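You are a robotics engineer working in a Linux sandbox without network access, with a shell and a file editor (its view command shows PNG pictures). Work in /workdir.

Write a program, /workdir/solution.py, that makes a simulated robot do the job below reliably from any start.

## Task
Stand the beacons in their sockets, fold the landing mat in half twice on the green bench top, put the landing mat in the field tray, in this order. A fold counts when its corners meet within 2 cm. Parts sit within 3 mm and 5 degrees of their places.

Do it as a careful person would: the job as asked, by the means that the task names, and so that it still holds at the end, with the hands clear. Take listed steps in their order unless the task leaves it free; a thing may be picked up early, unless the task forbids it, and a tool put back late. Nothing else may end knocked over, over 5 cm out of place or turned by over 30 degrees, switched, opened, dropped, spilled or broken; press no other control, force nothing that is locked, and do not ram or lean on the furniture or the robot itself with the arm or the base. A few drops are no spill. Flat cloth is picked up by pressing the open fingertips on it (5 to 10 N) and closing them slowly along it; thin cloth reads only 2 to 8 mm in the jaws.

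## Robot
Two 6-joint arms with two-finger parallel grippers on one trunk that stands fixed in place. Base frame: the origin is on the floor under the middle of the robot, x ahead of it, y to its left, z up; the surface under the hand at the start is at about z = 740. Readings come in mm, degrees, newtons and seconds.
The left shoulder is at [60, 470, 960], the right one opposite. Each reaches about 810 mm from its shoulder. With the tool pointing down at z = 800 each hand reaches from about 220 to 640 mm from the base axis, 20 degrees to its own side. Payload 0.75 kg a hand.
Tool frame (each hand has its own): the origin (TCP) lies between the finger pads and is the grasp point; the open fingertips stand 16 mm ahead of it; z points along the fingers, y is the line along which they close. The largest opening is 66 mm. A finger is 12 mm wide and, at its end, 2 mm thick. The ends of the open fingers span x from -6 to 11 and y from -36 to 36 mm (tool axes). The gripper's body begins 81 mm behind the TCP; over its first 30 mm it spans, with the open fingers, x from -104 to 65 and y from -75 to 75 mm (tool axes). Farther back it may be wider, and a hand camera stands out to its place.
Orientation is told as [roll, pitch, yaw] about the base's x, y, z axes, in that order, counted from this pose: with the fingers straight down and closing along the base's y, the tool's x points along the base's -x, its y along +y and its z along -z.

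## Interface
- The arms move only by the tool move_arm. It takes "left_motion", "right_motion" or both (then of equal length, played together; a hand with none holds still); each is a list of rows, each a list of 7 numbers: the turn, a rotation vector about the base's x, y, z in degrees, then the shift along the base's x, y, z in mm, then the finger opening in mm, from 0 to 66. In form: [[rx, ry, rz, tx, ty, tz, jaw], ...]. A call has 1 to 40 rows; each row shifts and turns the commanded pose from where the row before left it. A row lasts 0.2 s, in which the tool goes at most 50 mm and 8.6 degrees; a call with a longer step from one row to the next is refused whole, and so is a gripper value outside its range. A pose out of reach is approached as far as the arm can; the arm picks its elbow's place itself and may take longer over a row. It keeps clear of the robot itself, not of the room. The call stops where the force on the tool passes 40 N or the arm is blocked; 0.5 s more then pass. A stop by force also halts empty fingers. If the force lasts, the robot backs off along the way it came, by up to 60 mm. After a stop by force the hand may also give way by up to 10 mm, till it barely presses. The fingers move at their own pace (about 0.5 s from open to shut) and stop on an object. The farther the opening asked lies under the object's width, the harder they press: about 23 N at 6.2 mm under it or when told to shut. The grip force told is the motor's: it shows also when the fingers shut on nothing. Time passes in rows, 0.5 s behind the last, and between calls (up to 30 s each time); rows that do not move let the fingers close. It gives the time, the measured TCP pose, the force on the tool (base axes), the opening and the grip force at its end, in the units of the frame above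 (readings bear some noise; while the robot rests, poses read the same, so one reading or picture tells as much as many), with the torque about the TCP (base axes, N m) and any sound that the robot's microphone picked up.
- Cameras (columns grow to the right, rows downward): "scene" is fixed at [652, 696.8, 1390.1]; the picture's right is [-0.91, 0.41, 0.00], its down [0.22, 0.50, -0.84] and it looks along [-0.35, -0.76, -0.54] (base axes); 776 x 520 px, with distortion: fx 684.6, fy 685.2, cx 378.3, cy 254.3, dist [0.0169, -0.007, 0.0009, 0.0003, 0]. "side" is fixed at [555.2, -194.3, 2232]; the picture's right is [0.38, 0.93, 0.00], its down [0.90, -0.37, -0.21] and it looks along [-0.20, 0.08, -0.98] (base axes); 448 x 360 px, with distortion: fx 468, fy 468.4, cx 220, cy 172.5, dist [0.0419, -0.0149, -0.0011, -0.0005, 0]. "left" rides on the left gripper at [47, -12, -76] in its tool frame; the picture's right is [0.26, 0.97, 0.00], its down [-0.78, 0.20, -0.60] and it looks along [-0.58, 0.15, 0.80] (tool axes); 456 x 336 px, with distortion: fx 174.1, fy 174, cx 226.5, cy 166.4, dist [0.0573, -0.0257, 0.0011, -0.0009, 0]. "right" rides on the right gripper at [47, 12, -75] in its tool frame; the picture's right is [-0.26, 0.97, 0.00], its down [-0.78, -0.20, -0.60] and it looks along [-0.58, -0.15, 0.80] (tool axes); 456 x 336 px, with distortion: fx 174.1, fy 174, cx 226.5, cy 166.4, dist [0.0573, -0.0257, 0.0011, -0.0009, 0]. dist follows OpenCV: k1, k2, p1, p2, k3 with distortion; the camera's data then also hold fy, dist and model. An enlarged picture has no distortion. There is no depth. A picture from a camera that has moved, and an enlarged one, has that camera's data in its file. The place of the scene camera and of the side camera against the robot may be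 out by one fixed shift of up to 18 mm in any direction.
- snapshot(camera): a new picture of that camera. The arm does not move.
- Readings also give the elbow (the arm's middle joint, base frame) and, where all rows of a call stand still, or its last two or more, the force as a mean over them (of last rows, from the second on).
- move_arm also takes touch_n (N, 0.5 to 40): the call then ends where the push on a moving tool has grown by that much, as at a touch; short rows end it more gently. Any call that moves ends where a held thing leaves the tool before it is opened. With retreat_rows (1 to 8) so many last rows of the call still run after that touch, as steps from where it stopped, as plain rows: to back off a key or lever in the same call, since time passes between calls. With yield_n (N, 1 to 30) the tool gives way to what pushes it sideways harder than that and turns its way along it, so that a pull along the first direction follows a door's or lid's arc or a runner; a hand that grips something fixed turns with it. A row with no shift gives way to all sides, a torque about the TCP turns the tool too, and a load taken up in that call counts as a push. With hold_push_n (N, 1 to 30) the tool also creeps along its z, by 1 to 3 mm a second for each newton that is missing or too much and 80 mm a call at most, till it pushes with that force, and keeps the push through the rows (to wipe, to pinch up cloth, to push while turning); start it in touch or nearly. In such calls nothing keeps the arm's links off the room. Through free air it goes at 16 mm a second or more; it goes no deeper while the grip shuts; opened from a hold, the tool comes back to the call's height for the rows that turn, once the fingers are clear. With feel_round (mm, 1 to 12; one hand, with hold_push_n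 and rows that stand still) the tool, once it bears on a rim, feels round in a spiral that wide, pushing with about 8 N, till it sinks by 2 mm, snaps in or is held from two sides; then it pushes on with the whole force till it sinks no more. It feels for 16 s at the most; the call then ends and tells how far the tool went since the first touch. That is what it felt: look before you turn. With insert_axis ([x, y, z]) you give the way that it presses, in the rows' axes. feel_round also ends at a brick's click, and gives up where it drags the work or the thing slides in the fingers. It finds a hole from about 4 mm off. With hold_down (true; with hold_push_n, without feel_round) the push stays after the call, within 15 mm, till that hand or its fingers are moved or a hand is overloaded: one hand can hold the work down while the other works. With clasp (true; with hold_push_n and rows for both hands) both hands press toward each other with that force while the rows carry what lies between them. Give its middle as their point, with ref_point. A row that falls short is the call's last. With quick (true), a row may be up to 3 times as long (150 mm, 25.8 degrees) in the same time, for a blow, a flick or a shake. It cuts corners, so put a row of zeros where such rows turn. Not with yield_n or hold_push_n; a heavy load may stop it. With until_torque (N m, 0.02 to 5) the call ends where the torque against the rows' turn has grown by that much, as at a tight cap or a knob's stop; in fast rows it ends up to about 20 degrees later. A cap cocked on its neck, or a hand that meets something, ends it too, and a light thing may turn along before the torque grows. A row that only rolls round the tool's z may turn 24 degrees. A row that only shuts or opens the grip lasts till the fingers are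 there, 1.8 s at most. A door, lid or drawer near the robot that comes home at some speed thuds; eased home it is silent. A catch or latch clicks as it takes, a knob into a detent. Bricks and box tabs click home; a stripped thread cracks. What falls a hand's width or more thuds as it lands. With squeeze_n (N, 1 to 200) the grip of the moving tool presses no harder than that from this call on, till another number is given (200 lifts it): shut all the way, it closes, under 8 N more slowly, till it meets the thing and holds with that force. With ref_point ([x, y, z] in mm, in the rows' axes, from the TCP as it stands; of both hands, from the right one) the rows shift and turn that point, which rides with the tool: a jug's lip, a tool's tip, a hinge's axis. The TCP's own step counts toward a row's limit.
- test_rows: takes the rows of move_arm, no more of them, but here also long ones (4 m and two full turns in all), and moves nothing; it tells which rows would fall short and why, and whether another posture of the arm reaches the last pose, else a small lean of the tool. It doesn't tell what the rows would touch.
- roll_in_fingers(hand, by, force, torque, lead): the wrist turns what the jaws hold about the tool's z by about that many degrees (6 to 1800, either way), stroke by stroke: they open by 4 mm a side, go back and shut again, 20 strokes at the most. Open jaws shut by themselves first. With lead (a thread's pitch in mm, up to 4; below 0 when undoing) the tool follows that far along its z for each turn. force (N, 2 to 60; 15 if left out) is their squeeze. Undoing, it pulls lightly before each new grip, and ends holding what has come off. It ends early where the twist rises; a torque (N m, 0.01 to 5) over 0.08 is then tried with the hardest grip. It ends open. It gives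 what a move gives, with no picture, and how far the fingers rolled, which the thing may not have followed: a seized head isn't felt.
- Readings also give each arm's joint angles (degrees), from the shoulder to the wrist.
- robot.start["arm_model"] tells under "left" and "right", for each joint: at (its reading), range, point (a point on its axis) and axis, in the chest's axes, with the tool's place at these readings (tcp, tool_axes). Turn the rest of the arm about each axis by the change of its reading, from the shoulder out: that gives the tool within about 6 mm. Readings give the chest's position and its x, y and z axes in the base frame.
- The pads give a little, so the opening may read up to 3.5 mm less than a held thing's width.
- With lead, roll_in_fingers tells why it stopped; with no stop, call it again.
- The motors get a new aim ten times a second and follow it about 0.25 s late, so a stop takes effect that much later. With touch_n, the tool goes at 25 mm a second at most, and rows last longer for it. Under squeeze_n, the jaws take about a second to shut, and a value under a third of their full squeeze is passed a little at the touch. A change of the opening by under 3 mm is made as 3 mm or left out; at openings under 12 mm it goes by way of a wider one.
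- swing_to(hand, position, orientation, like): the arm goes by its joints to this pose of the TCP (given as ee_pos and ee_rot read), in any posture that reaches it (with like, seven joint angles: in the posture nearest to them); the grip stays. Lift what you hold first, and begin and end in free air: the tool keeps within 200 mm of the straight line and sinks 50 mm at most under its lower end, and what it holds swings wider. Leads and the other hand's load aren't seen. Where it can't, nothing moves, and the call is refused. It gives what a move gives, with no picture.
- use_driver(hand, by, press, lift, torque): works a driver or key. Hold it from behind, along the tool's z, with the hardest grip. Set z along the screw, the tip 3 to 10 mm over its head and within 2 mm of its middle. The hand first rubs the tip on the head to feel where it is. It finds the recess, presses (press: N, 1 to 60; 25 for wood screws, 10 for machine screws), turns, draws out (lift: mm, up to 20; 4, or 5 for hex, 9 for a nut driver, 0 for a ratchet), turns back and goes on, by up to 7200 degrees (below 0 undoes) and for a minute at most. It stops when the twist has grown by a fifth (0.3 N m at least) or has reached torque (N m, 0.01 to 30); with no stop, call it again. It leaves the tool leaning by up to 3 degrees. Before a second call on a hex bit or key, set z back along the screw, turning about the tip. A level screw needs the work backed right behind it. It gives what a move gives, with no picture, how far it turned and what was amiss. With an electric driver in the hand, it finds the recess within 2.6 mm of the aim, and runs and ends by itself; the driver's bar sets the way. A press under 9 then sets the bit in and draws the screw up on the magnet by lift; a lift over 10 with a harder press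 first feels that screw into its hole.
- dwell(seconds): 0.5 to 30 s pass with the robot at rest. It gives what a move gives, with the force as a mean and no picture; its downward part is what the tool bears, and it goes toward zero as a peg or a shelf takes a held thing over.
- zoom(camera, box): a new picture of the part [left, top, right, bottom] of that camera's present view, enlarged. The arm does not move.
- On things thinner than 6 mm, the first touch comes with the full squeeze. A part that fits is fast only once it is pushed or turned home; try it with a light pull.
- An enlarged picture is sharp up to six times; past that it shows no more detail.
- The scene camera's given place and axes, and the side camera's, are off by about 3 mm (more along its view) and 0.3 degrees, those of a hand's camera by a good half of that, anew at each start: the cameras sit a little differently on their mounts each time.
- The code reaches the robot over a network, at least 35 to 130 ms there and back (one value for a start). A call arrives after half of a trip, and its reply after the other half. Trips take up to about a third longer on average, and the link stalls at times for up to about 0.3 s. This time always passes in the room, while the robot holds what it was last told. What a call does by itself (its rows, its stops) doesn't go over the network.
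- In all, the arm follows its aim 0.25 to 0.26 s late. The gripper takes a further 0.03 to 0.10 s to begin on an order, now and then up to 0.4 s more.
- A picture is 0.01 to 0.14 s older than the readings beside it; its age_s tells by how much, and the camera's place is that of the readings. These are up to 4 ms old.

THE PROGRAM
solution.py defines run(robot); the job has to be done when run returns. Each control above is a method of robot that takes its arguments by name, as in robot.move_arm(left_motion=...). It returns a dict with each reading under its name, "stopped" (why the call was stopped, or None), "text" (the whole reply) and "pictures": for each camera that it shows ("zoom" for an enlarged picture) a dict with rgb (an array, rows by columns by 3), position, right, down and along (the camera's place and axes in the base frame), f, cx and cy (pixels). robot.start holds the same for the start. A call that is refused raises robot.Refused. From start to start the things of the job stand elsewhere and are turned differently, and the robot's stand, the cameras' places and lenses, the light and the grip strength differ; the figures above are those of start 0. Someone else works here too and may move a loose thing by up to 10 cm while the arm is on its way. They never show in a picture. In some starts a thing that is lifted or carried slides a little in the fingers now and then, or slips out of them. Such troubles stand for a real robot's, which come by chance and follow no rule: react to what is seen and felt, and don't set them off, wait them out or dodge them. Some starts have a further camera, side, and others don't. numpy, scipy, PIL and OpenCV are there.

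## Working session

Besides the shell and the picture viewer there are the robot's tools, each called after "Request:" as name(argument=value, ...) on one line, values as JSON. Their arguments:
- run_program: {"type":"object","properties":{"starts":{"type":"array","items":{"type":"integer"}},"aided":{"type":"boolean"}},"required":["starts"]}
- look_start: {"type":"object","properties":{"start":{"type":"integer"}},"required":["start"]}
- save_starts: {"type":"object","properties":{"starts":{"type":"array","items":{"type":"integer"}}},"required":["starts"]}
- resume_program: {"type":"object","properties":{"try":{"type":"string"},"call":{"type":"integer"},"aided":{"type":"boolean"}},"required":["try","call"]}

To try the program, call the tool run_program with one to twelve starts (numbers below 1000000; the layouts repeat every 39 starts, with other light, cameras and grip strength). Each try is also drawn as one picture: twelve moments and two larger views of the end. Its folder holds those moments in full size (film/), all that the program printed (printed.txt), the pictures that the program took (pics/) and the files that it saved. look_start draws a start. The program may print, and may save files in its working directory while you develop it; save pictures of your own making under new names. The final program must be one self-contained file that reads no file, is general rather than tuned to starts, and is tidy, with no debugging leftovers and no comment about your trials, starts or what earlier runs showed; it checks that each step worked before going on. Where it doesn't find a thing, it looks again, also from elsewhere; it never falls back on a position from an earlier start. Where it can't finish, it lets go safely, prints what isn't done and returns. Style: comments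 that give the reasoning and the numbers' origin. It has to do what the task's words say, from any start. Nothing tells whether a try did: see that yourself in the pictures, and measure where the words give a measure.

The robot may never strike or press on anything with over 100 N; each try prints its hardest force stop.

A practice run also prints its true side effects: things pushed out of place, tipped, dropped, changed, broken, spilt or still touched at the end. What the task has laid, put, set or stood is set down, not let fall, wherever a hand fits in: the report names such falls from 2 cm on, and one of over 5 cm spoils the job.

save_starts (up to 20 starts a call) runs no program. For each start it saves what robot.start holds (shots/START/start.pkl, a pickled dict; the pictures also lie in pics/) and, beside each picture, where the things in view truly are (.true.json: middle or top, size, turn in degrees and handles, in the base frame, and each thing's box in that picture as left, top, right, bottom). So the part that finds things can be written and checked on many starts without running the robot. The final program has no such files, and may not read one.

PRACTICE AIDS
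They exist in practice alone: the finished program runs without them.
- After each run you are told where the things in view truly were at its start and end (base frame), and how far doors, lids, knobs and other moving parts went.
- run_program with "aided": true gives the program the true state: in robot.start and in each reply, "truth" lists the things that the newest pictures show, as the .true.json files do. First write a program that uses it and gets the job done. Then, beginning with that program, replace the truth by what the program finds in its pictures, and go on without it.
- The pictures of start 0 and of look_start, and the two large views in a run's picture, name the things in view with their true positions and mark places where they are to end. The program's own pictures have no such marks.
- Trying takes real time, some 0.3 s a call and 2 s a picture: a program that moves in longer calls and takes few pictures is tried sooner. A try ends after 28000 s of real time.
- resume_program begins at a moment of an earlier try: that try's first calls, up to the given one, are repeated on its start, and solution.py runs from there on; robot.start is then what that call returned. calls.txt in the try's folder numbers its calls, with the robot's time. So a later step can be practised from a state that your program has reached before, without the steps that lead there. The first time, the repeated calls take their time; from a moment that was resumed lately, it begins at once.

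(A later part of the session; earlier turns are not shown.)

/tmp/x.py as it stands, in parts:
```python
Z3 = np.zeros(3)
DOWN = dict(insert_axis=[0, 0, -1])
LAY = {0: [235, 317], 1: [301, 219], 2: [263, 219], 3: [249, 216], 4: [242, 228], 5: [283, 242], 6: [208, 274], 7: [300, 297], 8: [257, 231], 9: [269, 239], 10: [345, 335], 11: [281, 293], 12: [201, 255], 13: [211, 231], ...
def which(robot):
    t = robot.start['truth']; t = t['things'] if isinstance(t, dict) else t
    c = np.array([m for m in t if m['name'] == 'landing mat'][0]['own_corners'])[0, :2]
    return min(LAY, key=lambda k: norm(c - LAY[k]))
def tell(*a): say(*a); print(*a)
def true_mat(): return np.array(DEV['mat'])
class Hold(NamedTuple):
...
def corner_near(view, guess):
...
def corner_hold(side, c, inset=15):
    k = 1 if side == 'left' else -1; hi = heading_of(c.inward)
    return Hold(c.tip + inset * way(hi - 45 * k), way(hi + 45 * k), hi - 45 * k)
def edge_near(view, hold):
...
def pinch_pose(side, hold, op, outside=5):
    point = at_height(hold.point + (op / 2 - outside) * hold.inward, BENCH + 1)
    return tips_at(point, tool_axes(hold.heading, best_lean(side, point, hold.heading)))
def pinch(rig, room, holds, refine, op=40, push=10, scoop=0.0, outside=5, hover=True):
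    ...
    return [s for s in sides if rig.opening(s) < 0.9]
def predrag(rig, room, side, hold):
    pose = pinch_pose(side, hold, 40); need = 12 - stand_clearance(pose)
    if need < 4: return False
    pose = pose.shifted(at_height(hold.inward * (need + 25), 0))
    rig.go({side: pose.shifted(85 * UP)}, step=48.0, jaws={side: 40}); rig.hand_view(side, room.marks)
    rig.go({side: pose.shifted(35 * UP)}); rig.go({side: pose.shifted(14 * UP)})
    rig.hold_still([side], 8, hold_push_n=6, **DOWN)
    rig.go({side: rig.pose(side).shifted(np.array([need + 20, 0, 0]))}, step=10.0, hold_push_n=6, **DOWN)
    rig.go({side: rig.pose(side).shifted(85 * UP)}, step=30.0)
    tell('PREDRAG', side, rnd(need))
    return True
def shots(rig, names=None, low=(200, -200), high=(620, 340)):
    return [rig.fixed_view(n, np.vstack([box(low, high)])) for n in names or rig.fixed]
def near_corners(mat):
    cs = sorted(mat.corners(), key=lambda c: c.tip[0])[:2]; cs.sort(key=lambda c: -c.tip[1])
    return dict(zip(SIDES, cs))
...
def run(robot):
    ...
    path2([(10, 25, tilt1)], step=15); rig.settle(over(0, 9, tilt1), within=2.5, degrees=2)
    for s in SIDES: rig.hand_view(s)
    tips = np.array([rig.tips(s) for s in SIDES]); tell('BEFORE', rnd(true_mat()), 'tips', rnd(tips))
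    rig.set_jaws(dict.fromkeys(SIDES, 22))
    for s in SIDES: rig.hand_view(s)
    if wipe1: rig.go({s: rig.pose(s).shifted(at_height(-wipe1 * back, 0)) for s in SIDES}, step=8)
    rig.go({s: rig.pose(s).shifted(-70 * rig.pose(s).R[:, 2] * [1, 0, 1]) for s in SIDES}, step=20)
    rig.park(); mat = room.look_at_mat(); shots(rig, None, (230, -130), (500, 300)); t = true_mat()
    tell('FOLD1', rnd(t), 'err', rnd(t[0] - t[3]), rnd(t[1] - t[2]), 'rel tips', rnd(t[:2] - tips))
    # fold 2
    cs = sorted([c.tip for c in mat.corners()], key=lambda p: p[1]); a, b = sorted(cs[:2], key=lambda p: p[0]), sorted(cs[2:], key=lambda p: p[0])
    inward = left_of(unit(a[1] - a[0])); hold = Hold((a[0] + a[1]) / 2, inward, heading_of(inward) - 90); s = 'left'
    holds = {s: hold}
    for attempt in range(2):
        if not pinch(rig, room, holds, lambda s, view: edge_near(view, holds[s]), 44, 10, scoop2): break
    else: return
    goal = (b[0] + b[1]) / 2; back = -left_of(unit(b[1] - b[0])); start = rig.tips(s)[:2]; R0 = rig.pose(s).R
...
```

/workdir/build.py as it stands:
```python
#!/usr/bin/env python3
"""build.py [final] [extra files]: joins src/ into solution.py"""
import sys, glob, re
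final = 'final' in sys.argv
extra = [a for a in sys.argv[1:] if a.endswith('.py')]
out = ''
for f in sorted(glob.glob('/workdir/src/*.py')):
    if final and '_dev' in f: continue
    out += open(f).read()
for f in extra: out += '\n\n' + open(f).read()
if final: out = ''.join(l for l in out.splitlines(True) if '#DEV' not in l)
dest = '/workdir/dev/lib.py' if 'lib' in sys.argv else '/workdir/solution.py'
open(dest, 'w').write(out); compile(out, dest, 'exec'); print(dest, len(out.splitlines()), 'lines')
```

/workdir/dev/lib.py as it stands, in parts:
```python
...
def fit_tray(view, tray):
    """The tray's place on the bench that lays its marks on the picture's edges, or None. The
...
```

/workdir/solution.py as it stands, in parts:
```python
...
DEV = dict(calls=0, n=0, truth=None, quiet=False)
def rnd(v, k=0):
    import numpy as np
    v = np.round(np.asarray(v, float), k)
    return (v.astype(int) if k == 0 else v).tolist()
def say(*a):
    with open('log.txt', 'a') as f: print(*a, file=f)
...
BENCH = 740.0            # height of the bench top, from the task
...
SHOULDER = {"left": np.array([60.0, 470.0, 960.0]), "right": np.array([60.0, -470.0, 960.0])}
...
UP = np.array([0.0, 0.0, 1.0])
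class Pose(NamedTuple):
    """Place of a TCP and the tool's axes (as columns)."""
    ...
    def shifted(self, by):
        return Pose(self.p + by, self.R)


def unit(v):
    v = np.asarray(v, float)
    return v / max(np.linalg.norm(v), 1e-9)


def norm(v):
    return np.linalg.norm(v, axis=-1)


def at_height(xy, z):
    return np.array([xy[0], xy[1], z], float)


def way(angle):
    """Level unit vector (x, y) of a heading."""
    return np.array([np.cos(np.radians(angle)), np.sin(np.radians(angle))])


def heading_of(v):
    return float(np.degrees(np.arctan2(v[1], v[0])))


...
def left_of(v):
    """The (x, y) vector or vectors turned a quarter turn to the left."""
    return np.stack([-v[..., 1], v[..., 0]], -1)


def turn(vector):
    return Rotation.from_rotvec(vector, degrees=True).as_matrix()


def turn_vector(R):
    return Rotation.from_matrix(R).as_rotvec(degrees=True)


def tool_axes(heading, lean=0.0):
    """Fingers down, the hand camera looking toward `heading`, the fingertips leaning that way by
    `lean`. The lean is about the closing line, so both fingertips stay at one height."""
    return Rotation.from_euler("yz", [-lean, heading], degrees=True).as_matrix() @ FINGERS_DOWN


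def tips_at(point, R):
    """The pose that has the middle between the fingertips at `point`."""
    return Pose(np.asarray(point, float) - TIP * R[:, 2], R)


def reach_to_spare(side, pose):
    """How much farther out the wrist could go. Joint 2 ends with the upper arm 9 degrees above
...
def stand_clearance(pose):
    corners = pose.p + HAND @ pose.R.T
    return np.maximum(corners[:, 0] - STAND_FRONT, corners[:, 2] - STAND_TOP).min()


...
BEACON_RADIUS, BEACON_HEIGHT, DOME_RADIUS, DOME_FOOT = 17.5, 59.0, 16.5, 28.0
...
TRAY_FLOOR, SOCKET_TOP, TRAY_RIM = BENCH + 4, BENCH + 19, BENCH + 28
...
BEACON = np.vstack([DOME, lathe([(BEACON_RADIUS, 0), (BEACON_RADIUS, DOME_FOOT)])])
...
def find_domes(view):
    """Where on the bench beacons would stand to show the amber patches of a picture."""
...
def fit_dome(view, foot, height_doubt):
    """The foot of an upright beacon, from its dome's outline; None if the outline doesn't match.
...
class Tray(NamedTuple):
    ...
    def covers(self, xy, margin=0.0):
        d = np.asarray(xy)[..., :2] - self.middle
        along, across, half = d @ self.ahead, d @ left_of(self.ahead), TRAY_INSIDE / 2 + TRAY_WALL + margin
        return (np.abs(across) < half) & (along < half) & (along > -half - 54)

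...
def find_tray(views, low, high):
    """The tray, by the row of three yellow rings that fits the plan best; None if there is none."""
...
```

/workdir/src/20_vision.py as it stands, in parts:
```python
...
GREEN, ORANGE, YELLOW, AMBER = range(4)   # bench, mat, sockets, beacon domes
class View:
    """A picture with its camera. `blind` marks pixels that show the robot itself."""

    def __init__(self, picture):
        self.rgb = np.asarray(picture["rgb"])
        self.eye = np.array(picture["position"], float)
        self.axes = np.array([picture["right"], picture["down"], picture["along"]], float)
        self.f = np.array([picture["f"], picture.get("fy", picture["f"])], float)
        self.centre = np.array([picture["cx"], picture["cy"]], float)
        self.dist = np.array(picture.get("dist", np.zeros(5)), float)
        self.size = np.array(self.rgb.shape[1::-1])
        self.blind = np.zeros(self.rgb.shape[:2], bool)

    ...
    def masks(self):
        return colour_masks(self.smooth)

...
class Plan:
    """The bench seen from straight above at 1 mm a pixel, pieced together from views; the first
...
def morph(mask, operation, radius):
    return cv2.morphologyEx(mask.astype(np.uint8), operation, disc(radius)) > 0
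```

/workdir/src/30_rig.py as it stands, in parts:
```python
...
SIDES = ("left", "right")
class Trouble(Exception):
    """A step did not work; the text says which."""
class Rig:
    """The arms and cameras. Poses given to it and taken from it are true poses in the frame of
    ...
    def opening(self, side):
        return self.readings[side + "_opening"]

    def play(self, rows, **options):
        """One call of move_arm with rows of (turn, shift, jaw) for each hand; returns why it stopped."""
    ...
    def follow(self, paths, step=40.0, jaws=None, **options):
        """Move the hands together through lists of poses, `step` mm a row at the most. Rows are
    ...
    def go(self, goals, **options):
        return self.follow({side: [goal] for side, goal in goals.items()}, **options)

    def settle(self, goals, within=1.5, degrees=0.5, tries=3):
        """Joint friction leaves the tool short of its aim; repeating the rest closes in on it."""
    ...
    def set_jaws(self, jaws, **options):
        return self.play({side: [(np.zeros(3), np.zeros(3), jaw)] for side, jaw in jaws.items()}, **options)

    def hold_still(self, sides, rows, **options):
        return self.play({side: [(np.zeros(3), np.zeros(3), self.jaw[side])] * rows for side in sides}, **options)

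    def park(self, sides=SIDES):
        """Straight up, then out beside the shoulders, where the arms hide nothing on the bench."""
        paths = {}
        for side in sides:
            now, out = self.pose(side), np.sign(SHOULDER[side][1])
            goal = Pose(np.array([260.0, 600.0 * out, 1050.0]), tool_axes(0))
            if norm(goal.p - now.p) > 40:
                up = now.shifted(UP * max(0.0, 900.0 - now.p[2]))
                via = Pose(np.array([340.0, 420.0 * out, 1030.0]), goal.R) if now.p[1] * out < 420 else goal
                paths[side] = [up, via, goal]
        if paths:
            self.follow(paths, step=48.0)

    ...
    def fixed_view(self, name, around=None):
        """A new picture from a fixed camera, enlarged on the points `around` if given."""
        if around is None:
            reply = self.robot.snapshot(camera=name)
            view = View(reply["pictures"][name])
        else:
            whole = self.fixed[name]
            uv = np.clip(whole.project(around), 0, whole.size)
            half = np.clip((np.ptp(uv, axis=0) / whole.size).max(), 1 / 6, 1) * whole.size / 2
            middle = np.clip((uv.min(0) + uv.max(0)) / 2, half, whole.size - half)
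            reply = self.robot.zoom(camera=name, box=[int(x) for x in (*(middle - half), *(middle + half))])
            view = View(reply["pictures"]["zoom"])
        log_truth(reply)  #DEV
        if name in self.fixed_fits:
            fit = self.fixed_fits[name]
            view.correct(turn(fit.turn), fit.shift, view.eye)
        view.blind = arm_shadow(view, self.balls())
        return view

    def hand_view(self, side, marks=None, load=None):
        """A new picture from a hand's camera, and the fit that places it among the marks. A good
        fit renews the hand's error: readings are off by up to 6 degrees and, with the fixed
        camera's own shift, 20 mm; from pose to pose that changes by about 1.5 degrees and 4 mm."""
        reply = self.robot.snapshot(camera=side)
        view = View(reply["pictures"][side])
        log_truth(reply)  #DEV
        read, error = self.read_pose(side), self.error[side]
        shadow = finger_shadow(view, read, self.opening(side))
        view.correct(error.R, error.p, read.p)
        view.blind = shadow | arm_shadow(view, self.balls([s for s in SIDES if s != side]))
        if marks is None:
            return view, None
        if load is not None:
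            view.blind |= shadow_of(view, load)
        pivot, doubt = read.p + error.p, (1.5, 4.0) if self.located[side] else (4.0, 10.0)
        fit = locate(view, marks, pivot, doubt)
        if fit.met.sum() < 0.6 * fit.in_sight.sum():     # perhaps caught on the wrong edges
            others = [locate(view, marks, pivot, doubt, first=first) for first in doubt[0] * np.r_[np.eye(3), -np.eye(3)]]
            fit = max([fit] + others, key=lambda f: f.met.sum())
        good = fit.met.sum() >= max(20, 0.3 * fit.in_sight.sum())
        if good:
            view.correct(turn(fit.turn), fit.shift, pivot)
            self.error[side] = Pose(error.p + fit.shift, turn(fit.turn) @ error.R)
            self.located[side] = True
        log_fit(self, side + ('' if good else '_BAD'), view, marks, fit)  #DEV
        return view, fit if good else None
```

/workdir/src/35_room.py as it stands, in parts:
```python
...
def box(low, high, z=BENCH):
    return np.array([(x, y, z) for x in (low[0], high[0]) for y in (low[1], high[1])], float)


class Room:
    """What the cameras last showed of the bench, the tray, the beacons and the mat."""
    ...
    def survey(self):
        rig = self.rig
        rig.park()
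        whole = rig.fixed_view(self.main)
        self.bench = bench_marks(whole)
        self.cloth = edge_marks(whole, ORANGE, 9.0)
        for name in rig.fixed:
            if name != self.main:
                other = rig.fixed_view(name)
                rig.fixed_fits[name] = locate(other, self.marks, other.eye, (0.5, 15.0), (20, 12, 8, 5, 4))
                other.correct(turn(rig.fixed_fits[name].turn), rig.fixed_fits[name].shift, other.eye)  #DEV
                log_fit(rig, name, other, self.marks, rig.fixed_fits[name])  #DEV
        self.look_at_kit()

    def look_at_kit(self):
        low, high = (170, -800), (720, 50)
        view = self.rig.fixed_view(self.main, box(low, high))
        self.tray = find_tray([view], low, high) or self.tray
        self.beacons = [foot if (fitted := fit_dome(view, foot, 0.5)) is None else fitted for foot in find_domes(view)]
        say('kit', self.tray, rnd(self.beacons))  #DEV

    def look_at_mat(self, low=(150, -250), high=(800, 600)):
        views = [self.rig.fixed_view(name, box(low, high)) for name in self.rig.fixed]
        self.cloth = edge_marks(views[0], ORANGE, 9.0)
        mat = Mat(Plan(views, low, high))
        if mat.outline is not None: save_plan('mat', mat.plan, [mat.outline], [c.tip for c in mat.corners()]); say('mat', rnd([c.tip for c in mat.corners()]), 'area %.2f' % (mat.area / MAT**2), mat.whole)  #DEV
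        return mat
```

```bash
cd /workdir && python3 - <<'E'
def sub(path, a, b):
    s=open(path).read(); assert a in s, a[:40]; open(path,'w').write(s.replace(a,b,1))
sub('src/30_rig.py', "np.array([260.0, 600.0 * out, 1050.0])", "np.array([235.0, 625.0 * out, 1050.0])")
s=open('src/35_room.py').read()
a=s.index('    def look_at_kit'); b=s.index('    def look_at_mat')
s=s[:a]+'''    def views_of(self, low, high):
        """Pictures of a part of the bench, one after another for as long as more are asked for:
        from the fixed cameras, then from the right hand held high over it."""
        for name in self.rig.fixed:
            yield self.rig.fixed_view(name, box(low, high))
        for y in (-480.0, -250.0):
            self.rig.go({"right": Pose(np.array([340.0, y, 1040.0]), tool_axes(0, -15))}, step=48.0)
            yield self.rig.hand_view("right", np.vstack([self.bench, self.cloth]))[0]

    def look_at_tray(self):
        low, high = (150, -800), (600, -150)
        for view in self.views_of(low, high):
            tray = find_tray(view, low, high)
            if tray and view.name in self.rig.fixed:
                view = self.rig.fixed_view(view.name, box(tray.middle - 200, tray.middle + 160))
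            tray = tray and fit_tray(view, tray)
            if tray:
                self.tray = tray
                say('tray', view.name, rnd(tray.origin, 1), rnd(heading_of(tray.ahead), 1))  #DEV
                return
        raise Trouble("the field tray was not found")

    def look_at_beacons(self):
        self.beacons = []
        for view in self.views_of((170, -800), (800, 100)):
            for foot in find_domes(view):
                if all(norm(foot - other) > 30 for other in self.beacons):
                    fitted = fit_dome(view, foot + 4 * UP * self.tray.covers(foot), 0.5)
                    self.beacons.append(foot if fitted is None else fitted)
            if len(self.beacons) >= 3:
                break
        say('beacons', rnd(self.beacons))  #DEV

    def free_spot(self, near):
        """The place on bare bench, 55 mm from everything, that is nearest to `near`."""
        low, high = near - 200, near + 200
        plan = Plan([self.rig.fixed_view(name, box(low, high)) for name in self.rig.fixed], low, high)
        spots = np.argwhere(morph(plan.masks[GREEN] | ~plan.known, cv2.MORPH_ERODE, 55))[:, ::-1] + plan.low
        spots = spots[(spots[:, 0] > 280) & ~self.tray.covers(spots, 55)]
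        return at_height(spots[norm(spots - near).argmin()] if len(spots) else near, BENCH)

'''+s[b:]
s=s.replace("        self.look_at_kit()\n","        self.look_at_tray()\n")
open('src/35_room.py','w').write(s)
sub('src/20_vision.py', '    def __init__(self, picture):\n', '    def __init__(self, picture, name=""):\n        self.name = name\n')
sub('src/30_rig.py', 'view = View(reply["pictures"][name])', 'view = View(reply["pictures"][name], name)')
sub('src/30_rig.py', 'view = View(reply["pictures"]["zoom"])', 'view = View(reply["pictures"]["zoom"], name)')
sub('src/30_rig.py', 'view = View(reply["pictures"][side])', 'view = View(reply["pictures"][side], side)')
E
cat > src/40_beacons.py <<'E'


# ---------------------------------------------------------------- step 1: the beacons

GRIP_HEIGHT = 37.0     # TCP above the foot: the fingertips end 6 mm above a socket's rim
BEACON_JAWS = 58.0     # 11 mm to spare each side, yet clear of a neighbour 70 mm away
LOW_CARRY = TRAY_RIM + 14                   # a carried foot clears the tray and the mat's ridge ...
HIGH_CARRY = BENCH + BEACON_HEIGHT + 22     # ... or also the standing beacons
DOWN = [0.0, 0.0, -1.0]


def distance_to_leg(point, a, b):
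    share = np.clip((point - a) @ (b - a) / max((b - a) @ (b - a), 1e-9), 0, 1)
    return norm(point - a - share * (b - a))


class Beacons:
    """Takes the beacons to their sockets with the right hand, which alone reaches the tray."""

    def __init__(self, rig, room):
        self.rig, self.room = rig, room
        self.grip = np.zeros(3)     # the held beacon's foot in tool axes
        self.lean = 0.0             # the hand's lean with that beacon upright
        self.others = []

    def free_sockets(self):
        return [socket for socket in self.room.tray.sockets
                if all(norm((foot - socket)[:2]) > 8 for foot in self.room.beacons)]

    def loose(self):
        return [foot for foot in self.room.beacons
                if all(norm((foot - socket)[:2]) > 8 for socket in self.room.tray.sockets)]

    def run(self):
        rig, room = self.rig, self.room
        for _ in range(10):
            room.look_at_beacons()
            if not self.free_sockets():
                return
            if not self.loose():
                raise Trouble("a beacon was not found")
            try:
                self.take(min(self.loose(), key=lambda p: norm(p[:2] - room.tray.origin)))
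                if self.lean > 20 or not self.seat():
                    self.set_aside()
            except Trouble as trouble:
                print("Trying again:", trouble)
                say("TROUBLE", trouble)  #DEV
            self.let_go()
            rig.park(["right"])
            room.look_at_tray()
        raise Trouble("the beacons would not go into their sockets")

    def grasp_for(self, foot):
        """The most upright grasp within reach whose fingers keep clear of the other things."""
        def cost(heading, lean):
            pose = Pose(foot + GRIP_HEIGHT * UP, tool_axes(heading, lean))
            fingers = foot[:2] + np.outer([-42, -32, 32, 42], left_of(way(heading)))
            gap = min([norm(fingers - other[:2]).min() - BEACON_RADIUS for other in self.others] + [30.0])
            return (2 * abs(lean) + 0.1 * abs(heading) + 3 * (30 - gap) + 50 * self.room.tray.covers(fingers, 4).any()
                    + 50 * max(0, 20 - reach_to_spare("right", pose)) + 50 * max(0, 12 - stand_clearance(pose)))
        return min(itertools.product(range(-60, 91, 15), range(-30, 46, 5)), key=lambda c: cost(*c))

    def take(self, foot):
        """Come down in stages and look at each: the beacon may be moved while the hand is on its way."""
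        rig, room = self.rig, self.room
        self.others = [other for other in room.beacons if other is not foot]
        heights, stage = (130.0, 50.0, 0.0), 0
        for _ in range(12):
            if stage == 0:
                heading, self.lean = self.grasp_for(foot)
                say('TAKE', rnd(foot), heading, self.lean)  #DEV
            goal = Pose(foot + (GRIP_HEIGHT + heights[stage]) * UP, tool_axes(heading, self.lean))
            if rig.go({"right": goal}, step=(48.0, 25.0, 12.0)[stage], jaws={"right": BEACON_JAWS}):
                raise Trouble("the hand met something on its way to a beacon")
            if stage:
                rig.settle({"right": goal}, within=(3.0, 2.0)[stage - 1], degrees=1.0, tries=2)
            view, _ = rig.hand_view("right", room.marks)
            seen = min(find_domes(view), key=lambda p: norm(p - foot), default=foot)
            before, foot = foot, fit_dome(view, seen, 3.0)
            if foot is None or norm(foot - before) > 130 or any(norm(foot - other) < 25 for other in self.others):
                raise Trouble("the beacon is no longer where it stood")
            off = rig.pose("right").R.T @ (foot + GRIP_HEIGHT * UP - rig.pose("right").p)
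            if norm(foot - before) > (25, 10, 10)[stage]:
                rig.go({"right": rig.pose("right").shifted(max(heights[1] - heights[stage], 0) * UP)})
                stage = 0
            elif stage < 2:
                stage += 1
            elif (np.abs(off) < [3, 4, 3]).all():
                break
        else:
            raise Trouble("the hand did not come to rest round the beacon")
        rig.play({"right": [(np.zeros(3), np.zeros(3), jaw) for jaw in (48, 42, 37, 25)]})
        pose = rig.pose("right")
        self.grip = pose.R.T @ (foot - pose.p)
        self.check_hold()

    def check_hold(self):
        if abs(self.rig.opening("right") - 2 * DOME_RADIUS) > 5:
            raise Trouble("the beacon is not in the fingers")

    def held_foot(self):
        pose = self.rig.pose("right")
        return pose.p + pose.R @ self.grip

    def holding_at(self, foot):
        """The pose that has the held beacon upright with its foot there."""
        R = tool_axes(heading_of(self.room.tray.ahead), self.lean)
        return Pose(foot - R @ self.grip, R)

    def carry(self, *places):
        """Lift and carry over the places, as low as what stands on the way allows."""
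        stops = [self.held_foot()[:2]] + [place[:2] for place in places]
        crowded = any(distance_to_leg(other[:2], a, b) < 65 for other in self.others for a, b in zip(stops, stops[1:]))
        z = HIGH_CARRY if crowded else LOW_CARRY
        for _ in range(3):      # the soft joints lag behind a lift
            if self.held_foot()[2] < z - 6:
                self.rig.go({"right": self.rig.pose("right").shifted((z - self.held_foot()[2]) * UP)}, step=20.0)
        self.check_hold()
        self.rig.follow({"right": [self.holding_at(at_height(place, z)) for place in places]}, step=30.0)
        self.check_hold()

    def look_at_load(self):
        """Find the held beacon anew (it may slide in the fingers); also tell whether the sockets
        are where they were."""
        self.check_hold()
        marks = self.room.marks
        view, fit = self.rig.hand_view("right", marks, self.held_foot() + BEACON)
        foot = fit_dome(view, self.held_foot(), 3.0)
        if foot is not None:
            pose = self.rig.pose("right")
            self.grip = pose.R.T @ (foot - pose.p)
        say('  grip', rnd(self.grip, 1))  #DEV
        return fit is not None and fit.met[marks[:, 6] == YELLOW].sum() >= 15

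    def seat(self):
        """Stand the held beacon in the farthest free socket; tells whether it went in."""
        rig, room = self.rig, self.room
        for _ in range(3):
            socket = self.free_sockets()[0]
            say('SEAT', rnd(socket, 1))  #DEV
            self.carry(socket[:2] + 75 * room.tray.ahead, socket)
            if self.look_at_load():
                break
            rig.park(["right"])
            room.look_at_tray()
            room.look_at_beacons()
        else:
            return False
        over = lambda z: {"right": self.holding_at(at_height(socket, z))}
        if self.held_foot()[2] > SOCKET_TOP + 30:
            rig.go(over(SOCKET_TOP + 22), step=20.0)
        for attempt in range(3):
            rig.go(over(SOCKET_TOP + 8), step=10.0)
            for _ in range(4):      # the bore leaves 1 mm all round
                self.look_at_load()
                if norm((self.held_foot() - socket)[:2]) < 0.9:
                    break
                rig.settle(over(max(self.held_foot()[2], SOCKET_TOP + 4)), within=0.7, degrees=1.0)
            self.press_down(18)
            if attempt and self.held_foot()[2] > TRAY_FLOOR + 8:
                self.press_down(12, feel_round=3)
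            self.look_at_load()
            if TRAY_FLOOR + 3 < self.held_foot()[2] < TRAY_FLOOR + 10:
                self.press_down(10)
            say('  SEATED?', rnd(self.held_foot() - socket, 1))  #DEV
            if self.held_foot()[2] < TRAY_FLOOR + 5:
                return True
        return False

    def press_down(self, rows, **options):
        self.rig.hold_still(["right"], rows, hold_push_n=7, insert_axis=DOWN, **options)

    def set_aside(self):
        """Stand the held beacon on the bench near the tray, to take it again with a fresh, upright grip."""
        spot = self.room.free_spot(self.room.tray.middle + [0, 200])
        self.carry(spot)
        self.rig.go({"right": self.holding_at(spot + 10 * UP)}, step=12.0)
        self.press_down(14)

    def let_go(self):
        rig = self.rig
        rig.play({"right": [(np.zeros(3), np.zeros(3), jaw) for jaw in (42, BEACON_JAWS)]})
        rig.go({"right": rig.pose("right").shifted(80 * UP)}, step=25.0)
E
python3 - <<'E'
s=open('/workdir/dev/c1.py').read()
s=s.replace("DOWN = dict(insert_axis=[0, 0, -1])","PUSH = dict(insert_axis=[0, 0, -1])").replace("**DOWN","**PUSH").replace("def tell(*a): say(*a); print(*a)","def tell(*a): say(*a)")
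a=s.index('def predrag'); b=s.index('def shots')
s=s[:a]+'''def predrag(rig, room, side, c, far):
    hold = corner_hold(side, c); need = 12 - stand_clearance(pinch_pose(side, hold, 40))
    if need < 4: return False
    need = max(need, 262 - c.tip[0])
    point = at_height(hold.point + far * hold.inward + 25 * way(hold.heading), BENCH + 1); end = point + [need + 10, 0, 0]
    hd = heading_of(point - SHOULDER[side]); pose = tips_at(point, tool_axes(hd, best_lean(side, end, hd)))
    rig.go({side: pose.shifted(100 * UP)}, step=48.0, jaws={side: 20}); rig.hand_view(side, room.marks)
    rig.go({side: pose.shifted(45 * UP)}); rig.go({side: pose.shifted(16 * UP)})
    rig.hold_still([side], 8, hold_push_n=4, **PUSH)
    rig.go({side: rig.pose(side).shifted(end - point)}, step=10.0, hold_push_n=4, **PUSH)
    rig.go({side: rig.pose(side).shifted(85 * UP)}, step=30.0)
    tell('PREDRAG', side, rnd(need), rnd(c.tip))
    return True
'''+s[b:]
open('/workdir/dev/c1.py','w').write(s)
E
cat > dev/e9.py <<'E'
# lay variants: kind, step(mm/row), shake
V = {0: ('U', 25, 0), 1: ('U', 25, 0), 6: ('U', 48, 0), 12: ('U', 25, 1), 3: ('U', 48, 1), 7: ('U', 25, 0), 9: ('R', 48, 1), 15: ('R', 100, 0), 24: ('R', 10, 1), 27: ('U', 100, 0)}
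def run(robot):
    kind, step, shake = V[which(robot)]; tell('V', kind, step, shake)
    rig = Rig(robot); room = Room(rig); room.survey()
    Beacons(rig, room).run(); tell('BEACONS done')
    rig.park()
    if which(robot) == 0:
        for x in (245, 230, 215, 200):
            P = rig.pose('right'); G = tips_at([x, -100, 741], tool_axes(90)); w = turn_vector(G.R @ P.R.T)
            tell('TEST', x, robot.test_rows(right_motion=[[*w, *(G.p + [60, 0, 150] - P.p), 40], [0, 0, 0, -60, 0, -110, 40], [0, 0, 0, 0, 0, -20, 40], [0, 0, 0, 0, 0, -20, 40]])['text'][:300]); DEV['calls'] += 1
    corners = near_corners(room.look_at_mat())
    for s in SIDES:
        if predrag(rig, room, s, corners[s], 270 if s == 'left' else 130):
            rig.park(); corners = near_corners(room.look_at_mat())
    def refine(s, view):
        corners[s] = corner_near(view, corners[s]); return corner_hold(s, corners[s])
    todo = SIDES
    for attempt in range(3):
        todo = pinch(rig, room, {s: corner_hold(s, corners[s]) for s in todo}, refine, 36, 11, 0)
        room.cloth = room.cloth[:0]
        if not todo: break
    if todo: return
    say('rel', [rnd(true_mat()[i] - rig.tips(s)) for i, s in enumerate(SIDES)])
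    yc, half, L = 0, 166, 340; K = dict(zip(SIDES, (1, -1)))
    def held(s, p, hd, tilt=0, along=np.array([0, 1.0])):
        def pose(lean, t): return tips_at(p, turn(-t * at_height(along, 0)) @ tool_axes(hd, lean))
        return pose(*min(itertools.product(range(0, 41, 5), range(tilt, 56, 5) if p[2] > BENCH + 100 else [tilt]), key=lambda c: c[0] + abs(c[1] - tilt) + 20 * max(0, 20 - reach_to_spare(s, pose(*c)))))
    def both(x, h, half=half): return {s: held(s, np.array([x, yc + k * half, BENCH + h]), -90 * k) for s, k in K.items()}
    def path(pts, **kw): rig.follow({s: [both(*p)[s] for p in pts] for s in SIDES}, **kw)
    rig.go({s: rig.pose(s).shifted([30, 0, 130]) for s in SIDES}, step=30)
    path([(380, L + 50, half - 12)], step=35); path([(400, L + 50)])
    if shake:
        rig.hold_still(SIDES, 4); say('PRESHAKE'); shots(rig, ['side'])
        rig.play({s: [(Z3, np.array([d, 0, 0]), 0) for d in (60, 0, -120, 0, 120, 0, -120, 0, 90, 0, -30)] for s in SIDES}, quick=True); rig.hold_still(SIDES, 8)
    def lay(kind, step):
        q = dict(quick=True) if step > 50 else {}
        if kind == 'U':
            path([(600, L + 35)], step=25); rig.hold_still(SIDES, 5); say('HANG'); shots(rig, ['scene'])
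            path([(560, L - 15), (400, L - 180), (315, 125)], step=step, **q)
        else:
            path([(240, L + 35)], step=25); rig.hold_still(SIDES, 5); say('HANG'); shots(rig, ['scene'])
            if step < 20: path([(300, L - 5), (340, L - 30)], step=step); path([(500, 160), (550, 125)], step=25)
            else: path([(300, L + 5), (470, L - 170), (545, 125)], step=step, **q)
        mat = room.look_at_mat((150, -300), (800, 300)); tell('LAID', kind, rnd(true_mat()), 'tips', rnd([rig.tips(s) for s in SIDES]))
        return mat
    lay(kind, step)
    if kind == 'R':
        path([(420, 250), (400, L + 50)], step=30); lay('U', 25)
    t = true_mat(); low = {'left': t[3, :2], 'right': t[2, :2]}
    room.cloth = room.cloth[room.cloth[:, 0] > t[2:, 0].min() - 120]
    along = unit(low['left'] - low['right']); back = left_of(along); mid = (low['left'] + low['right']) / 2
    def over(d, h): return {s: held(s, at_height(mid + k * half * along + (d + 5) * back, BENCH + h), heading_of(-k * along), 0, along) for s, k in K.items()}
    def path2(f, pts, sides=SIDES, **kw): rig.follow({s: [f(*p)[s] for p in pts] for s in sides}, **kw)
    path2(over, [(200, 140), (115, 135), (40, 60)], step=25)
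    for s in SIDES: rig.hand_view(s, room.marks)
    path2(over, [(10, 25)], step=15); rig.settle(over(0, 8), within=2.5, degrees=2)
    for s in SIDES: rig.hand_view(s)
    tips = np.array([rig.tips(s) for s in SIDES]); tell('BEFORE', rnd(true_mat()), 'tips', rnd(tips))
    rig.set_jaws(dict.fromkeys(SIDES, 22))
    rig.go({s: rig.pose(s).shifted(80 * UP) for s in SIDES}, step=20)
    rig.park(); mat = room.look_at_mat((150, -300), (800, 300)); t = true_mat()
    tell('FOLD1', rnd(t), 'err', rnd(t[0] - t[3]), rnd(t[1] - t[2]), 'rel tips', rnd(t[:2] - tips))
    # turn the strip by pressing
    cs = sorted([c.tip for c in mat.corners()], key=lambda p: p[1]); r, l = np.mean(cs[:2], 0), np.mean(cs[2:], 0)
    m0, a0, m1, arm = (r + l) / 2, heading_of(l - r), np.array([420.0, 0.0]), 125
    def turned(f, h):
        m, a = m0 + f * (m1 - m0), a0 * (1 - f); pts = {s: at_height(m + k * (arm + 3 * min(1, 4 * f)) * way(a), BENCH + h) for s, k in K.items()}
        return {s: tips_at(pts[s], tool_axes(hd, lean)) for s, (hd, lean) in {'left': (-55 + 15 * f, 15 + 20 * f), 'right': (55 + 5 * f, 15 - 10 * f)}.items()}
    rig.go(turned(0, 100), step=48, jaws=dict.fromkeys(SIDES, 0))
    for s in SIDES: rig.hand_view(s, room.marks)
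    rig.go(turned(0, 45)); rig.go(turned(0, 16)); rig.hold_still(SIDES, 9, hold_push_n=4, **PUSH)
    h = np.mean([rig.tips(s)[2] for s in SIDES]) - BENCH
    path2(turned, [(f, h) for f in np.linspace(0, 1, 9)[1:]], step=12, hold_push_n=4, **PUSH)
    rig.go({s: rig.pose(s).shifted(80 * UP) for s in SIDES}, step=20)
    rig.park(); mat = room.look_at_mat((150, -300), (800, 300)); t = true_mat()
    tell('TURNED', rnd(t), 'err', rnd(t[0] - t[3]), rnd(t[1] - t[2]))
    # fold 2, two hands, from the near end to the far end
    cs = sorted([c.tip for c in mat.corners()], key=lambda p: p[0]); near, far = (dict(zip(SIDES, sorted(c, key=lambda p: -p[1]))) for c in (cs[:2], cs[2:]))
    along = unit(near['left'] - near['right']); inward = -left_of(along)
    holds = {s: Hold(near[s] - k * 16 * along, inward, heading_of(-k * along)) for s, k in K.items()}
    global best_lean
    best_lean = lambda *a: 25
    todo = SIDES
    for attempt in range(2):
        some = {s: holds[s] for s in todo}
        todo = pinch(rig, room, some, lambda s, view: edge_near(view, some[s]), 40, 11, 0)
        if not todo: break
    else: return
    say('rel2', rnd(true_mat()[1:3] - rig.tips('right')))
    half2 = norm(rig.tips('left') - rig.tips('right')) / 2; along = unit(far['left'] - far['right']); back = left_of(along); mid = (far['left'] + far['right']) / 2
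    D = norm(mid - (rig.tips('left') + rig.tips('right'))[:2] / 2)
    def over2(d, h):
        out = {}
        for s, k in K.items():
            p = at_height(mid + k * half2 * along + (d + 5) * back, BENCH + h)
            out[s] = min((tips_at(p, turn(-t * at_height(along, 0)) @ tool_axes(heading_of(-k * along), lean)) for lean in (25, 30, 35) for t in range(0, 26, 5)), key=lambda P: 20 * max(0, 15 - reach_to_spare(s, P)) + P.R[2, 2] * 100)
        return out
    room.cloth = room.cloth[room.cloth[:, 0] > mid[0] - 100]
    path2(over2, [(0.85 * D, 65), (0.6 * D, 135), (115, 135), (40, 65)], step=25); shots(rig, ['scene'])
    for s in SIDES: rig.hand_view(s, room.marks)
    path2(over2, [(10, 28)], step=15); rig.settle(over2(0, 12), within=2.5, degrees=2); shots(rig, ['scene'])
    tell('BEFORE2', rnd(true_mat()), 'tips', rnd([rig.tips(s) for s in SIDES]))
    rig.set_jaws(dict.fromkeys(SIDES, 24))
    rig.go({s: rig.pose(s).shifted(80 * UP) for s in SIDES}, step=20)
    rig.park(); shots(rig, None, (380, -130), (640, 130)); t = true_mat()
    tell('FOLD2', rnd(t), 'max', rnd(max(norm(p - q) for p in t for q in t)))
E
cat dev/c1.py dev/e9.py > /tmp/x.py; ./build.py /tmp/x.py; python3 -m pyflakes solution.py 2>/dev/null | head
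```

```text
/workdir/solution.py 1240 lines
```

Request:
run_program(starts=[0,1,6,12,3,7,9,15,24,27], aided=true)

```text
start 0: the program ran to its end; ended at 229 s after 212 calls; force stops 0; side effects: landing mat is still touched; picture: runs/015_start0/film.png
truly, at the start (base frame, mm): landing beacon middle [463.0, -194.0, 769.0], turned 178.0 degrees; landing beacon middle [345.0, -174.0, 769.0], turned -137.0 degrees; landing beacon middle [533.0, -145.0, 769.0], turned -57.0 degrees; landing mat middle [437.0, 200.0, 746.0], its own corners [[235.0, 317.0, 740.0], [302.0, -12.0, 751.0], [563.0, 222.0, 741.0], [589.0, 385.0, 740.0]], 82% lying open; green bench top top [548.0, -120.0, 740.0], turned -90.0 degrees; field tray top [426.0, -445.0, 744.0], turned -90.0 degrees; field tray middle [399.0, -445.0, 754.0], turned -90.0 degrees
truly, at the end (base frame, mm): landing beacon middle [274.0, -449.0, 773.0], turned 177.0 degrees; landing beacon middle [275.0, -522.0, 773.0], turned -136.0 degrees; landing beacon middle [274.0, -377.0, 773.0], turned -58.0 degrees; landing mat middle [396.0, -26.0, 747.0], its own corners [[578.0, -80.0, 740.0], [270.0, -99.0, 753.0], [274.0, -89.0, 740.0], [572.0, -25.0, 741.0]], 34% lying open; green bench top top [548.0, -120.0, 740.0], turned -90.0 degrees; field tray top [427.0, -448.0, 744.0], turned -89.0 degrees; field tray middle [400.0, -448.0, 754.0], turned -89.0 degrees

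start 1: the program ran to its end; ended at 194 s after 183 calls; force stops 0; side effects: landing mat is still touched; picture: runs/015_start1/film.png
truly, at the start (base frame, mm): landing beacon middle [468.0, -121.0, 769.0], turned 71.0 degrees; landing beacon middle [392.0, -150.0, 769.0], turned -169.0 degrees; landing beacon middle [476.0, -273.0, 769.0], turned -33.0 degrees; landing mat middle [494.0, 86.0, 746.0], its own corners [[301.0, 219.0, 740.0], [343.0, -115.0, 753.0], [621.0, 99.0, 741.0], [659.0, 259.0, 740.0]], 81% lying open; green bench top top [548.0, -120.0, 740.0], turned -90.0 degrees; field tray top [426.0, -445.0, 744.0], turned -90.0 degrees; field tray middle [399.0, -445.0, 754.0], turned -90.0 degrees
truly, at the end (base frame, mm): landing beacon middle [281.0, -374.0, 773.0], turned 71.0 degrees; landing beacon middle [282.0, -446.0, 773.0], turned -168.0 degrees; landing beacon middle [282.0, -518.0, 773.0], turned -6.0 degrees; landing mat middle [403.0, -4.0, 747.0], its own corners [[583.0, -3.0, 740.0], [280.0, -101.0, 745.0], [281.0, -87.0, 740.0], [578.0, 4.0, 740.0]], 31% lying open; green bench top top [548.0, -120.0, 740.0], turned -90.0 degrees; field tray top [434.0, -446.0, 744.0], turned -90.0 degrees; field tray middle [407.0, -446.0, 754.0], turned -90.0 degrees
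Trying again: the beacon is no longer where it stood

start 6: the program ran to its end; ended at 285 s after 250 calls; force stops 0; side effects: none; picture: runs/015_start6/film.png
truly, at the start (base frame, mm): landing beacon middle [551.0, -129.0, 769.0], turned 43.0 degrees; landing beacon middle [634.0, -231.0, 769.0], turned -40.0 degrees; landing beacon middle [537.0, -257.0, 769.0], turned 158.0 degrees; landing mat middle [409.0, 155.0, 746.0], its own corners [[208.0, 274.0, 740.0], [273.0, -57.0, 751.0], [534.0, 176.0, 741.0], [562.0, 339.0, 740.0]], 82% lying open; green bench top top [548.0, -120.0, 740.0], turned -90.0 degrees; field tray top [426.0, -445.0, 744.0], turned -90.0 degrees; field tray middle [399.0, -445.0, 754.0], turned -90.0 degrees
truly, at the end (base frame, mm): landing beacon middle [269.0, -365.0, 773.0], turned 44.0 degrees; landing beacon middle [268.0, -438.0, 773.0], turned -54.0 degrees; landing beacon middle [269.0, -509.0, 773.0], turned 158.0 degrees; landing mat middle [572.0, -34.0, 750.0], its own corners [[545.0, 123.0, 740.0], [513.0, -182.0, 740.0], [528.0, -189.0, 743.0], [540.0, 105.0, 753.0]], 24% lying open; green bench top top [548.0, -120.0, 740.0], turned -90.0 degrees; field tray top [422.0, -437.0, 744.0], turned -90.0 degrees; field tray middle [395.0, -437.0, 754.0], turned -90.0 degrees

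start 12: the program ran to its end; ended at 261 s after 229 calls; force stops 1, the hardest at 40 N; side effects: landing mat is still touched; picture: runs/015_start12/film.png
truly, at the start (base frame, mm): landing beacon middle [507.0, -319.0, 769.0], turned 130.0 degrees; landing beacon middle [622.0, -275.0, 769.0], turned -75.0 degrees; landing beacon middle [505.0, -183.0, 769.0], turned 117.0 degrees; landing mat middle [377.0, 101.0, 746.0], its own corners [[201.0, 255.0, 740.0], [204.0, -82.0, 752.0], [505.0, 99.0, 741.0], [561.0, 255.0, 740.0]], 80% lying open; green bench top top [548.0, -170.0, 740.0], turned -90.0 degrees; field tray top [426.0, -495.0, 744.0], turned -90.0 degrees; field tray middle [399.0, -495.0, 754.0], turned -90.0 degrees
truly, at the end (base frame, mm): landing beacon middle [277.0, -563.0, 773.0], turned 128.0 degrees; landing beacon middle [279.0, -418.0, 773.0], turned -74.0 degrees; landing beacon middle [278.0, -491.0, 773.0], turned 118.0 degrees; landing mat middle [357.0, -6.0, 749.0], its own corners [[523.0, 41.0, 740.0], [367.0, -135.0, 767.0], [372.0, -104.0, 748.0], [505.0, 50.0, 743.0]], 33% lying open; green bench top top [548.0, -170.0, 740.0], turned -90.0 degrees; field tray top [431.0, -493.0, 744.0], turned -91.0 degrees; field tray middle [404.0, -492.0, 754.0], turned -91.0 degrees

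start 3: the program ran to its end; ended at 227 s after 202 calls; force stops 2, the hardest at 67 N; side effects: none; picture: runs/015_start3/film.png
truly, at the start (base frame, mm): landing beacon middle [329.0, -92.0, 770.0], turned -7.0 degrees; landing beacon middle [402.0, -257.0, 769.0], turned 87.0 degrees; landing beacon middle [287.0, -202.0, 769.0], turned 90.0 degrees; landing mat middle [461.0, 110.0, 746.0], its own corners [[249.0, 216.0, 740.0], [343.0, -113.0, 740.0], [581.0, 135.0, 741.0], [598.0, 306.0, 740.0]], 84% lying open; green bench top top [548.0, -120.0, 740.0], turned -90.0 degrees; field tray top [426.0, -445.0, 744.0], turned -90.0 degrees; field tray middle [399.0, -445.0, 754.0], turned -90.0 degrees
truly, at the end (base frame, mm): landing beacon middle [281.0, -357.0, 773.0], turned -9.0 degrees; landing beacon middle [276.0, -499.0, 773.0], turned 88.0 degrees; landing beacon middle [280.0, -427.0, 773.0], turned 88.0 degrees; landing mat middle [488.0, 11.0, 752.0], its own corners [[593.0, -35.0, 743.0], [454.0, -18.0, 744.0], [481.0, -48.0, 744.0], [582.0, -10.0, 740.0]], 17% lying open; green bench top top [548.0, -120.0, 740.0], turned -90.0 degrees; field tray top [432.0, -434.0, 744.0], turned -92.0 degrees; field tray middle [405.0, -433.0, 754.0], turned -92.0 degrees

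start 7: the program ran to its end; ended at 264 s after 231 calls; force stops 3, the hardest at 40 N; side effects: landing mat is still touched; picture: runs/015_start7/film.png
truly, at the start (base frame, mm): landing beacon middle [272.0, -239.0, 769.0], turned 27.0 degrees; landing beacon middle [366.0, -99.0, 769.0], turned -70.0 degrees; landing beacon middle [423.0, -178.0, 769.0], turned 81.0 degrees; landing mat middle [480.0, 147.0, 746.0], its own corners [[300.0, 297.0, 740.0], [312.0, -40.0, 753.0], [608.0, 149.0, 741.0], [660.0, 304.0, 740.0]], 81% lying open; green bench top top [548.0, -120.0, 740.0], turned -90.0 degrees; field tray top [426.0, -445.0, 744.0], turned -90.0 degrees; field tray middle [399.0, -445.0, 754.0], turned -90.0 degrees
truly, at the end (base frame, mm): landing beacon middle [272.0, -518.0, 773.0], turned 26.0 degrees; landing beacon middle [269.0, -374.0, 773.0], turned -71.0 degrees; landing beacon middle [270.0, -446.0, 773.0], turned 78.0 degrees; landing mat middle [402.0, -14.0, 745.0], its own corners [[585.0, -40.0, 748.0], [248.0, -78.0, 743.0], [245.0, -71.0, 740.0], [577.0, -17.0, 740.0]], 32% lying open; green bench top top [548.0, -120.0, 740.0], turned -90.0 degrees; field tray top [423.0, -443.0, 744.0], turned -89.0 degrees; field tray middle [396.0, -444.0, 754.0], turned -89.0 degrees

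start 9: the program ran to its end; ended at 281 s after 236 calls; force stops 0; side effects: none; picture: runs/015_start9/film.png
truly, at the start (base frame, mm): landing beacon middle [294.0, -92.0, 769.0], turned 140.0 degrees; landing beacon middle [513.0, -254.0, 769.0], turned 99.0 degrees; landing beacon middle [426.0, -226.0, 769.0], turned -106.0 degrees; landing mat middle [489.0, 154.0, 746.0], its own corners [[269.0, 239.0, 740.0], [394.0, -79.0, 752.0], [609.0, 198.0, 741.0], [607.0, 362.0, 740.0]], 82% lying open; green bench top top [548.0, -120.0, 740.0], turned -90.0 degrees; field tray top [426.0, -445.0, 744.0], turned -90.0 degrees; field tray middle [399.0, -445.0, 754.0], turned -90.0 degrees
truly, at the end (base frame, mm): landing beacon middle [284.0, -378.0, 773.0], turned 141.0 degrees; landing beacon middle [284.0, -450.0, 773.0], turned 103.0 degrees; landing beacon middle [284.0, -523.0, 773.0], turned -106.0 degrees; landing mat middle [499.0, 5.0, 750.0], its own corners [[550.0, -7.0, 742.0], [564.0, -44.0, 751.0], [505.0, -2.0, 752.0], [560.0, -14.0, 740.0]], 18% lying open; green bench top top [548.0, -120.0, 740.0], turned -90.0 degrees; field tray top [437.0, -449.0, 744.0], turned -89.0 degrees; field tray middle [410.0, -449.0, 754.0], turned -89.0 degrees

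start 15: the program ran to its end; ended at 239 s after 216 calls; force stops 1, the hardest at 42 N; side effects: none; picture: runs/015_start15/film.png
truly, at the start (base frame, mm): landing beacon middle [416.0, -225.0, 769.0], turned -131.0 degrees; landing beacon middle [383.0, -130.0, 769.0], turned 118.0 degrees; landing beacon middle [615.0, -176.0, 769.0], turned 117.0 degrees; landing mat middle [453.0, 97.0, 746.0], its own corners [[272.0, 247.0, 740.0], [286.0, -91.0, 752.0], [580.0, 99.0, 741.0], [632.0, 255.0, 740.0]], 82% lying open; green bench top top [548.0, -120.0, 740.0], turned -90.0 degrees; field tray top [426.0, -445.0, 744.0], turned -90.0 degrees; field tray middle [399.0, -445.0, 754.0], turned -90.0 degrees
truly, at the end (base frame, mm): landing beacon middle [275.0, -512.0, 773.0], turned -133.0 degrees; landing beacon middle [276.0, -440.0, 773.0], turned 113.0 degrees; landing beacon middle [276.0, -368.0, 773.0], turned 113.0 degrees; landing mat middle [511.0, 33.0, 749.0], its own corners [[585.0, -24.0, 744.0], [609.0, 11.0, 740.0], [592.0, -17.0, 745.0], [566.0, -20.0, 740.0]], 18% lying open; green bench top top [548.0, -120.0, 740.0], turned -90.0 degrees; field tray top [429.0, -442.0, 744.0], turned -91.0 degrees; two-way radio middle [763.0, 400.0, 832.0], turned -94.0 degrees

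start 24: the program ran to its end; ended at 263 s after 218 calls; force stops 0; side effects: none; picture: runs/015_start24/film.png
truly, at the start (base frame, mm): landing beacon middle [364.0, -251.0, 769.0], turned 166.0 degrees; landing beacon middle [421.0, -139.0, 769.0], turned 14.0 degrees; landing beacon middle [504.0, -220.0, 769.0], turned 31.0 degrees; landing mat middle [472.0, 88.0, 746.0], its own corners [[341.0, 282.0, 740.0], [258.0, -44.0, 752.0], [594.0, 55.0, 741.0], [688.0, 189.0, 740.0]], 81% lying open; green bench top top [548.0, -120.0, 740.0], turned -90.0 degrees; field tray top [426.0, -445.0, 744.0], turned -90.0 degrees; field tray middle [399.0, -445.0, 754.0], turned -90.0 degrees
truly, at the end (base frame, mm): landing beacon middle [273.0, -522.0, 773.0], turned 167.0 degrees; landing beacon middle [271.0, -378.0, 773.0], turned 16.0 degrees; landing beacon middle [271.0, -450.0, 773.0], turned 44.0 degrees; landing mat middle [516.0, 9.0, 752.0], its own corners [[592.0, -7.0, 740.0], [561.0, 57.0, 745.0], [604.0, -36.0, 744.0], [562.0, -16.0, 740.0]], 15% lying open; green bench top top [548.0, -120.0, 740.0], turned -90.0 degrees; field tray top [424.0, -448.0, 744.0], turned -89.0 degrees; two-way radio middle [763.0, 400.0, 832.0], turned -94.0 degrees

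start 27: the program ran to its end; ended at 245 s after 210 calls; force stops 0; side effects: landing mat is still touched; picture: runs/015_start27/film.png
truly, at the start (base frame, mm): landing beacon middle [543.0, -246.0, 769.0], turned 64.0 degrees; landing beacon middle [465.0, -264.0, 769.0], turned -9.0 degrees; landing beacon middle [375.0, -89.0, 770.0], turned -39.0 degrees; landing mat middle [462.0, 110.0, 746.0], its own corners [[250.0, 227.0, 740.0], [347.0, -116.0, 740.0], [551.0, 126.0, 741.0], [603.0, 299.0, 740.0]], 86% lying open; green bench top top [548.0, -120.0, 740.0], turned -90.0 degrees; field tray top [426.0, -445.0, 744.0], turned -90.0 degrees; field tray middle [399.0, -445.0, 754.0], turned -90.0 degrees
truly, at the end (base frame, mm): landing beacon middle [265.0, -445.0, 773.0], turned 64.0 degrees; landing beacon middle [264.0, -517.0, 773.0], turned -10.0 degrees; landing beacon middle [265.0, -373.0, 773.0], turned -40.0 degrees; landing mat middle [498.0, -190.0, 755.0], its own corners [[578.0, -174.0, 744.0], [579.0, -256.0, 744.0], [496.0, -172.0, 740.0], [376.0, -185.0, 752.0]], 21% lying open; green bench top top [548.0, -120.0, 740.0], turned -90.0 degrees; field tray top [417.0, -447.0, 744.0], turned -90.0 degrees; field tray middle [390.0, -447.0, 754.0], turned -90.0 degrees
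```

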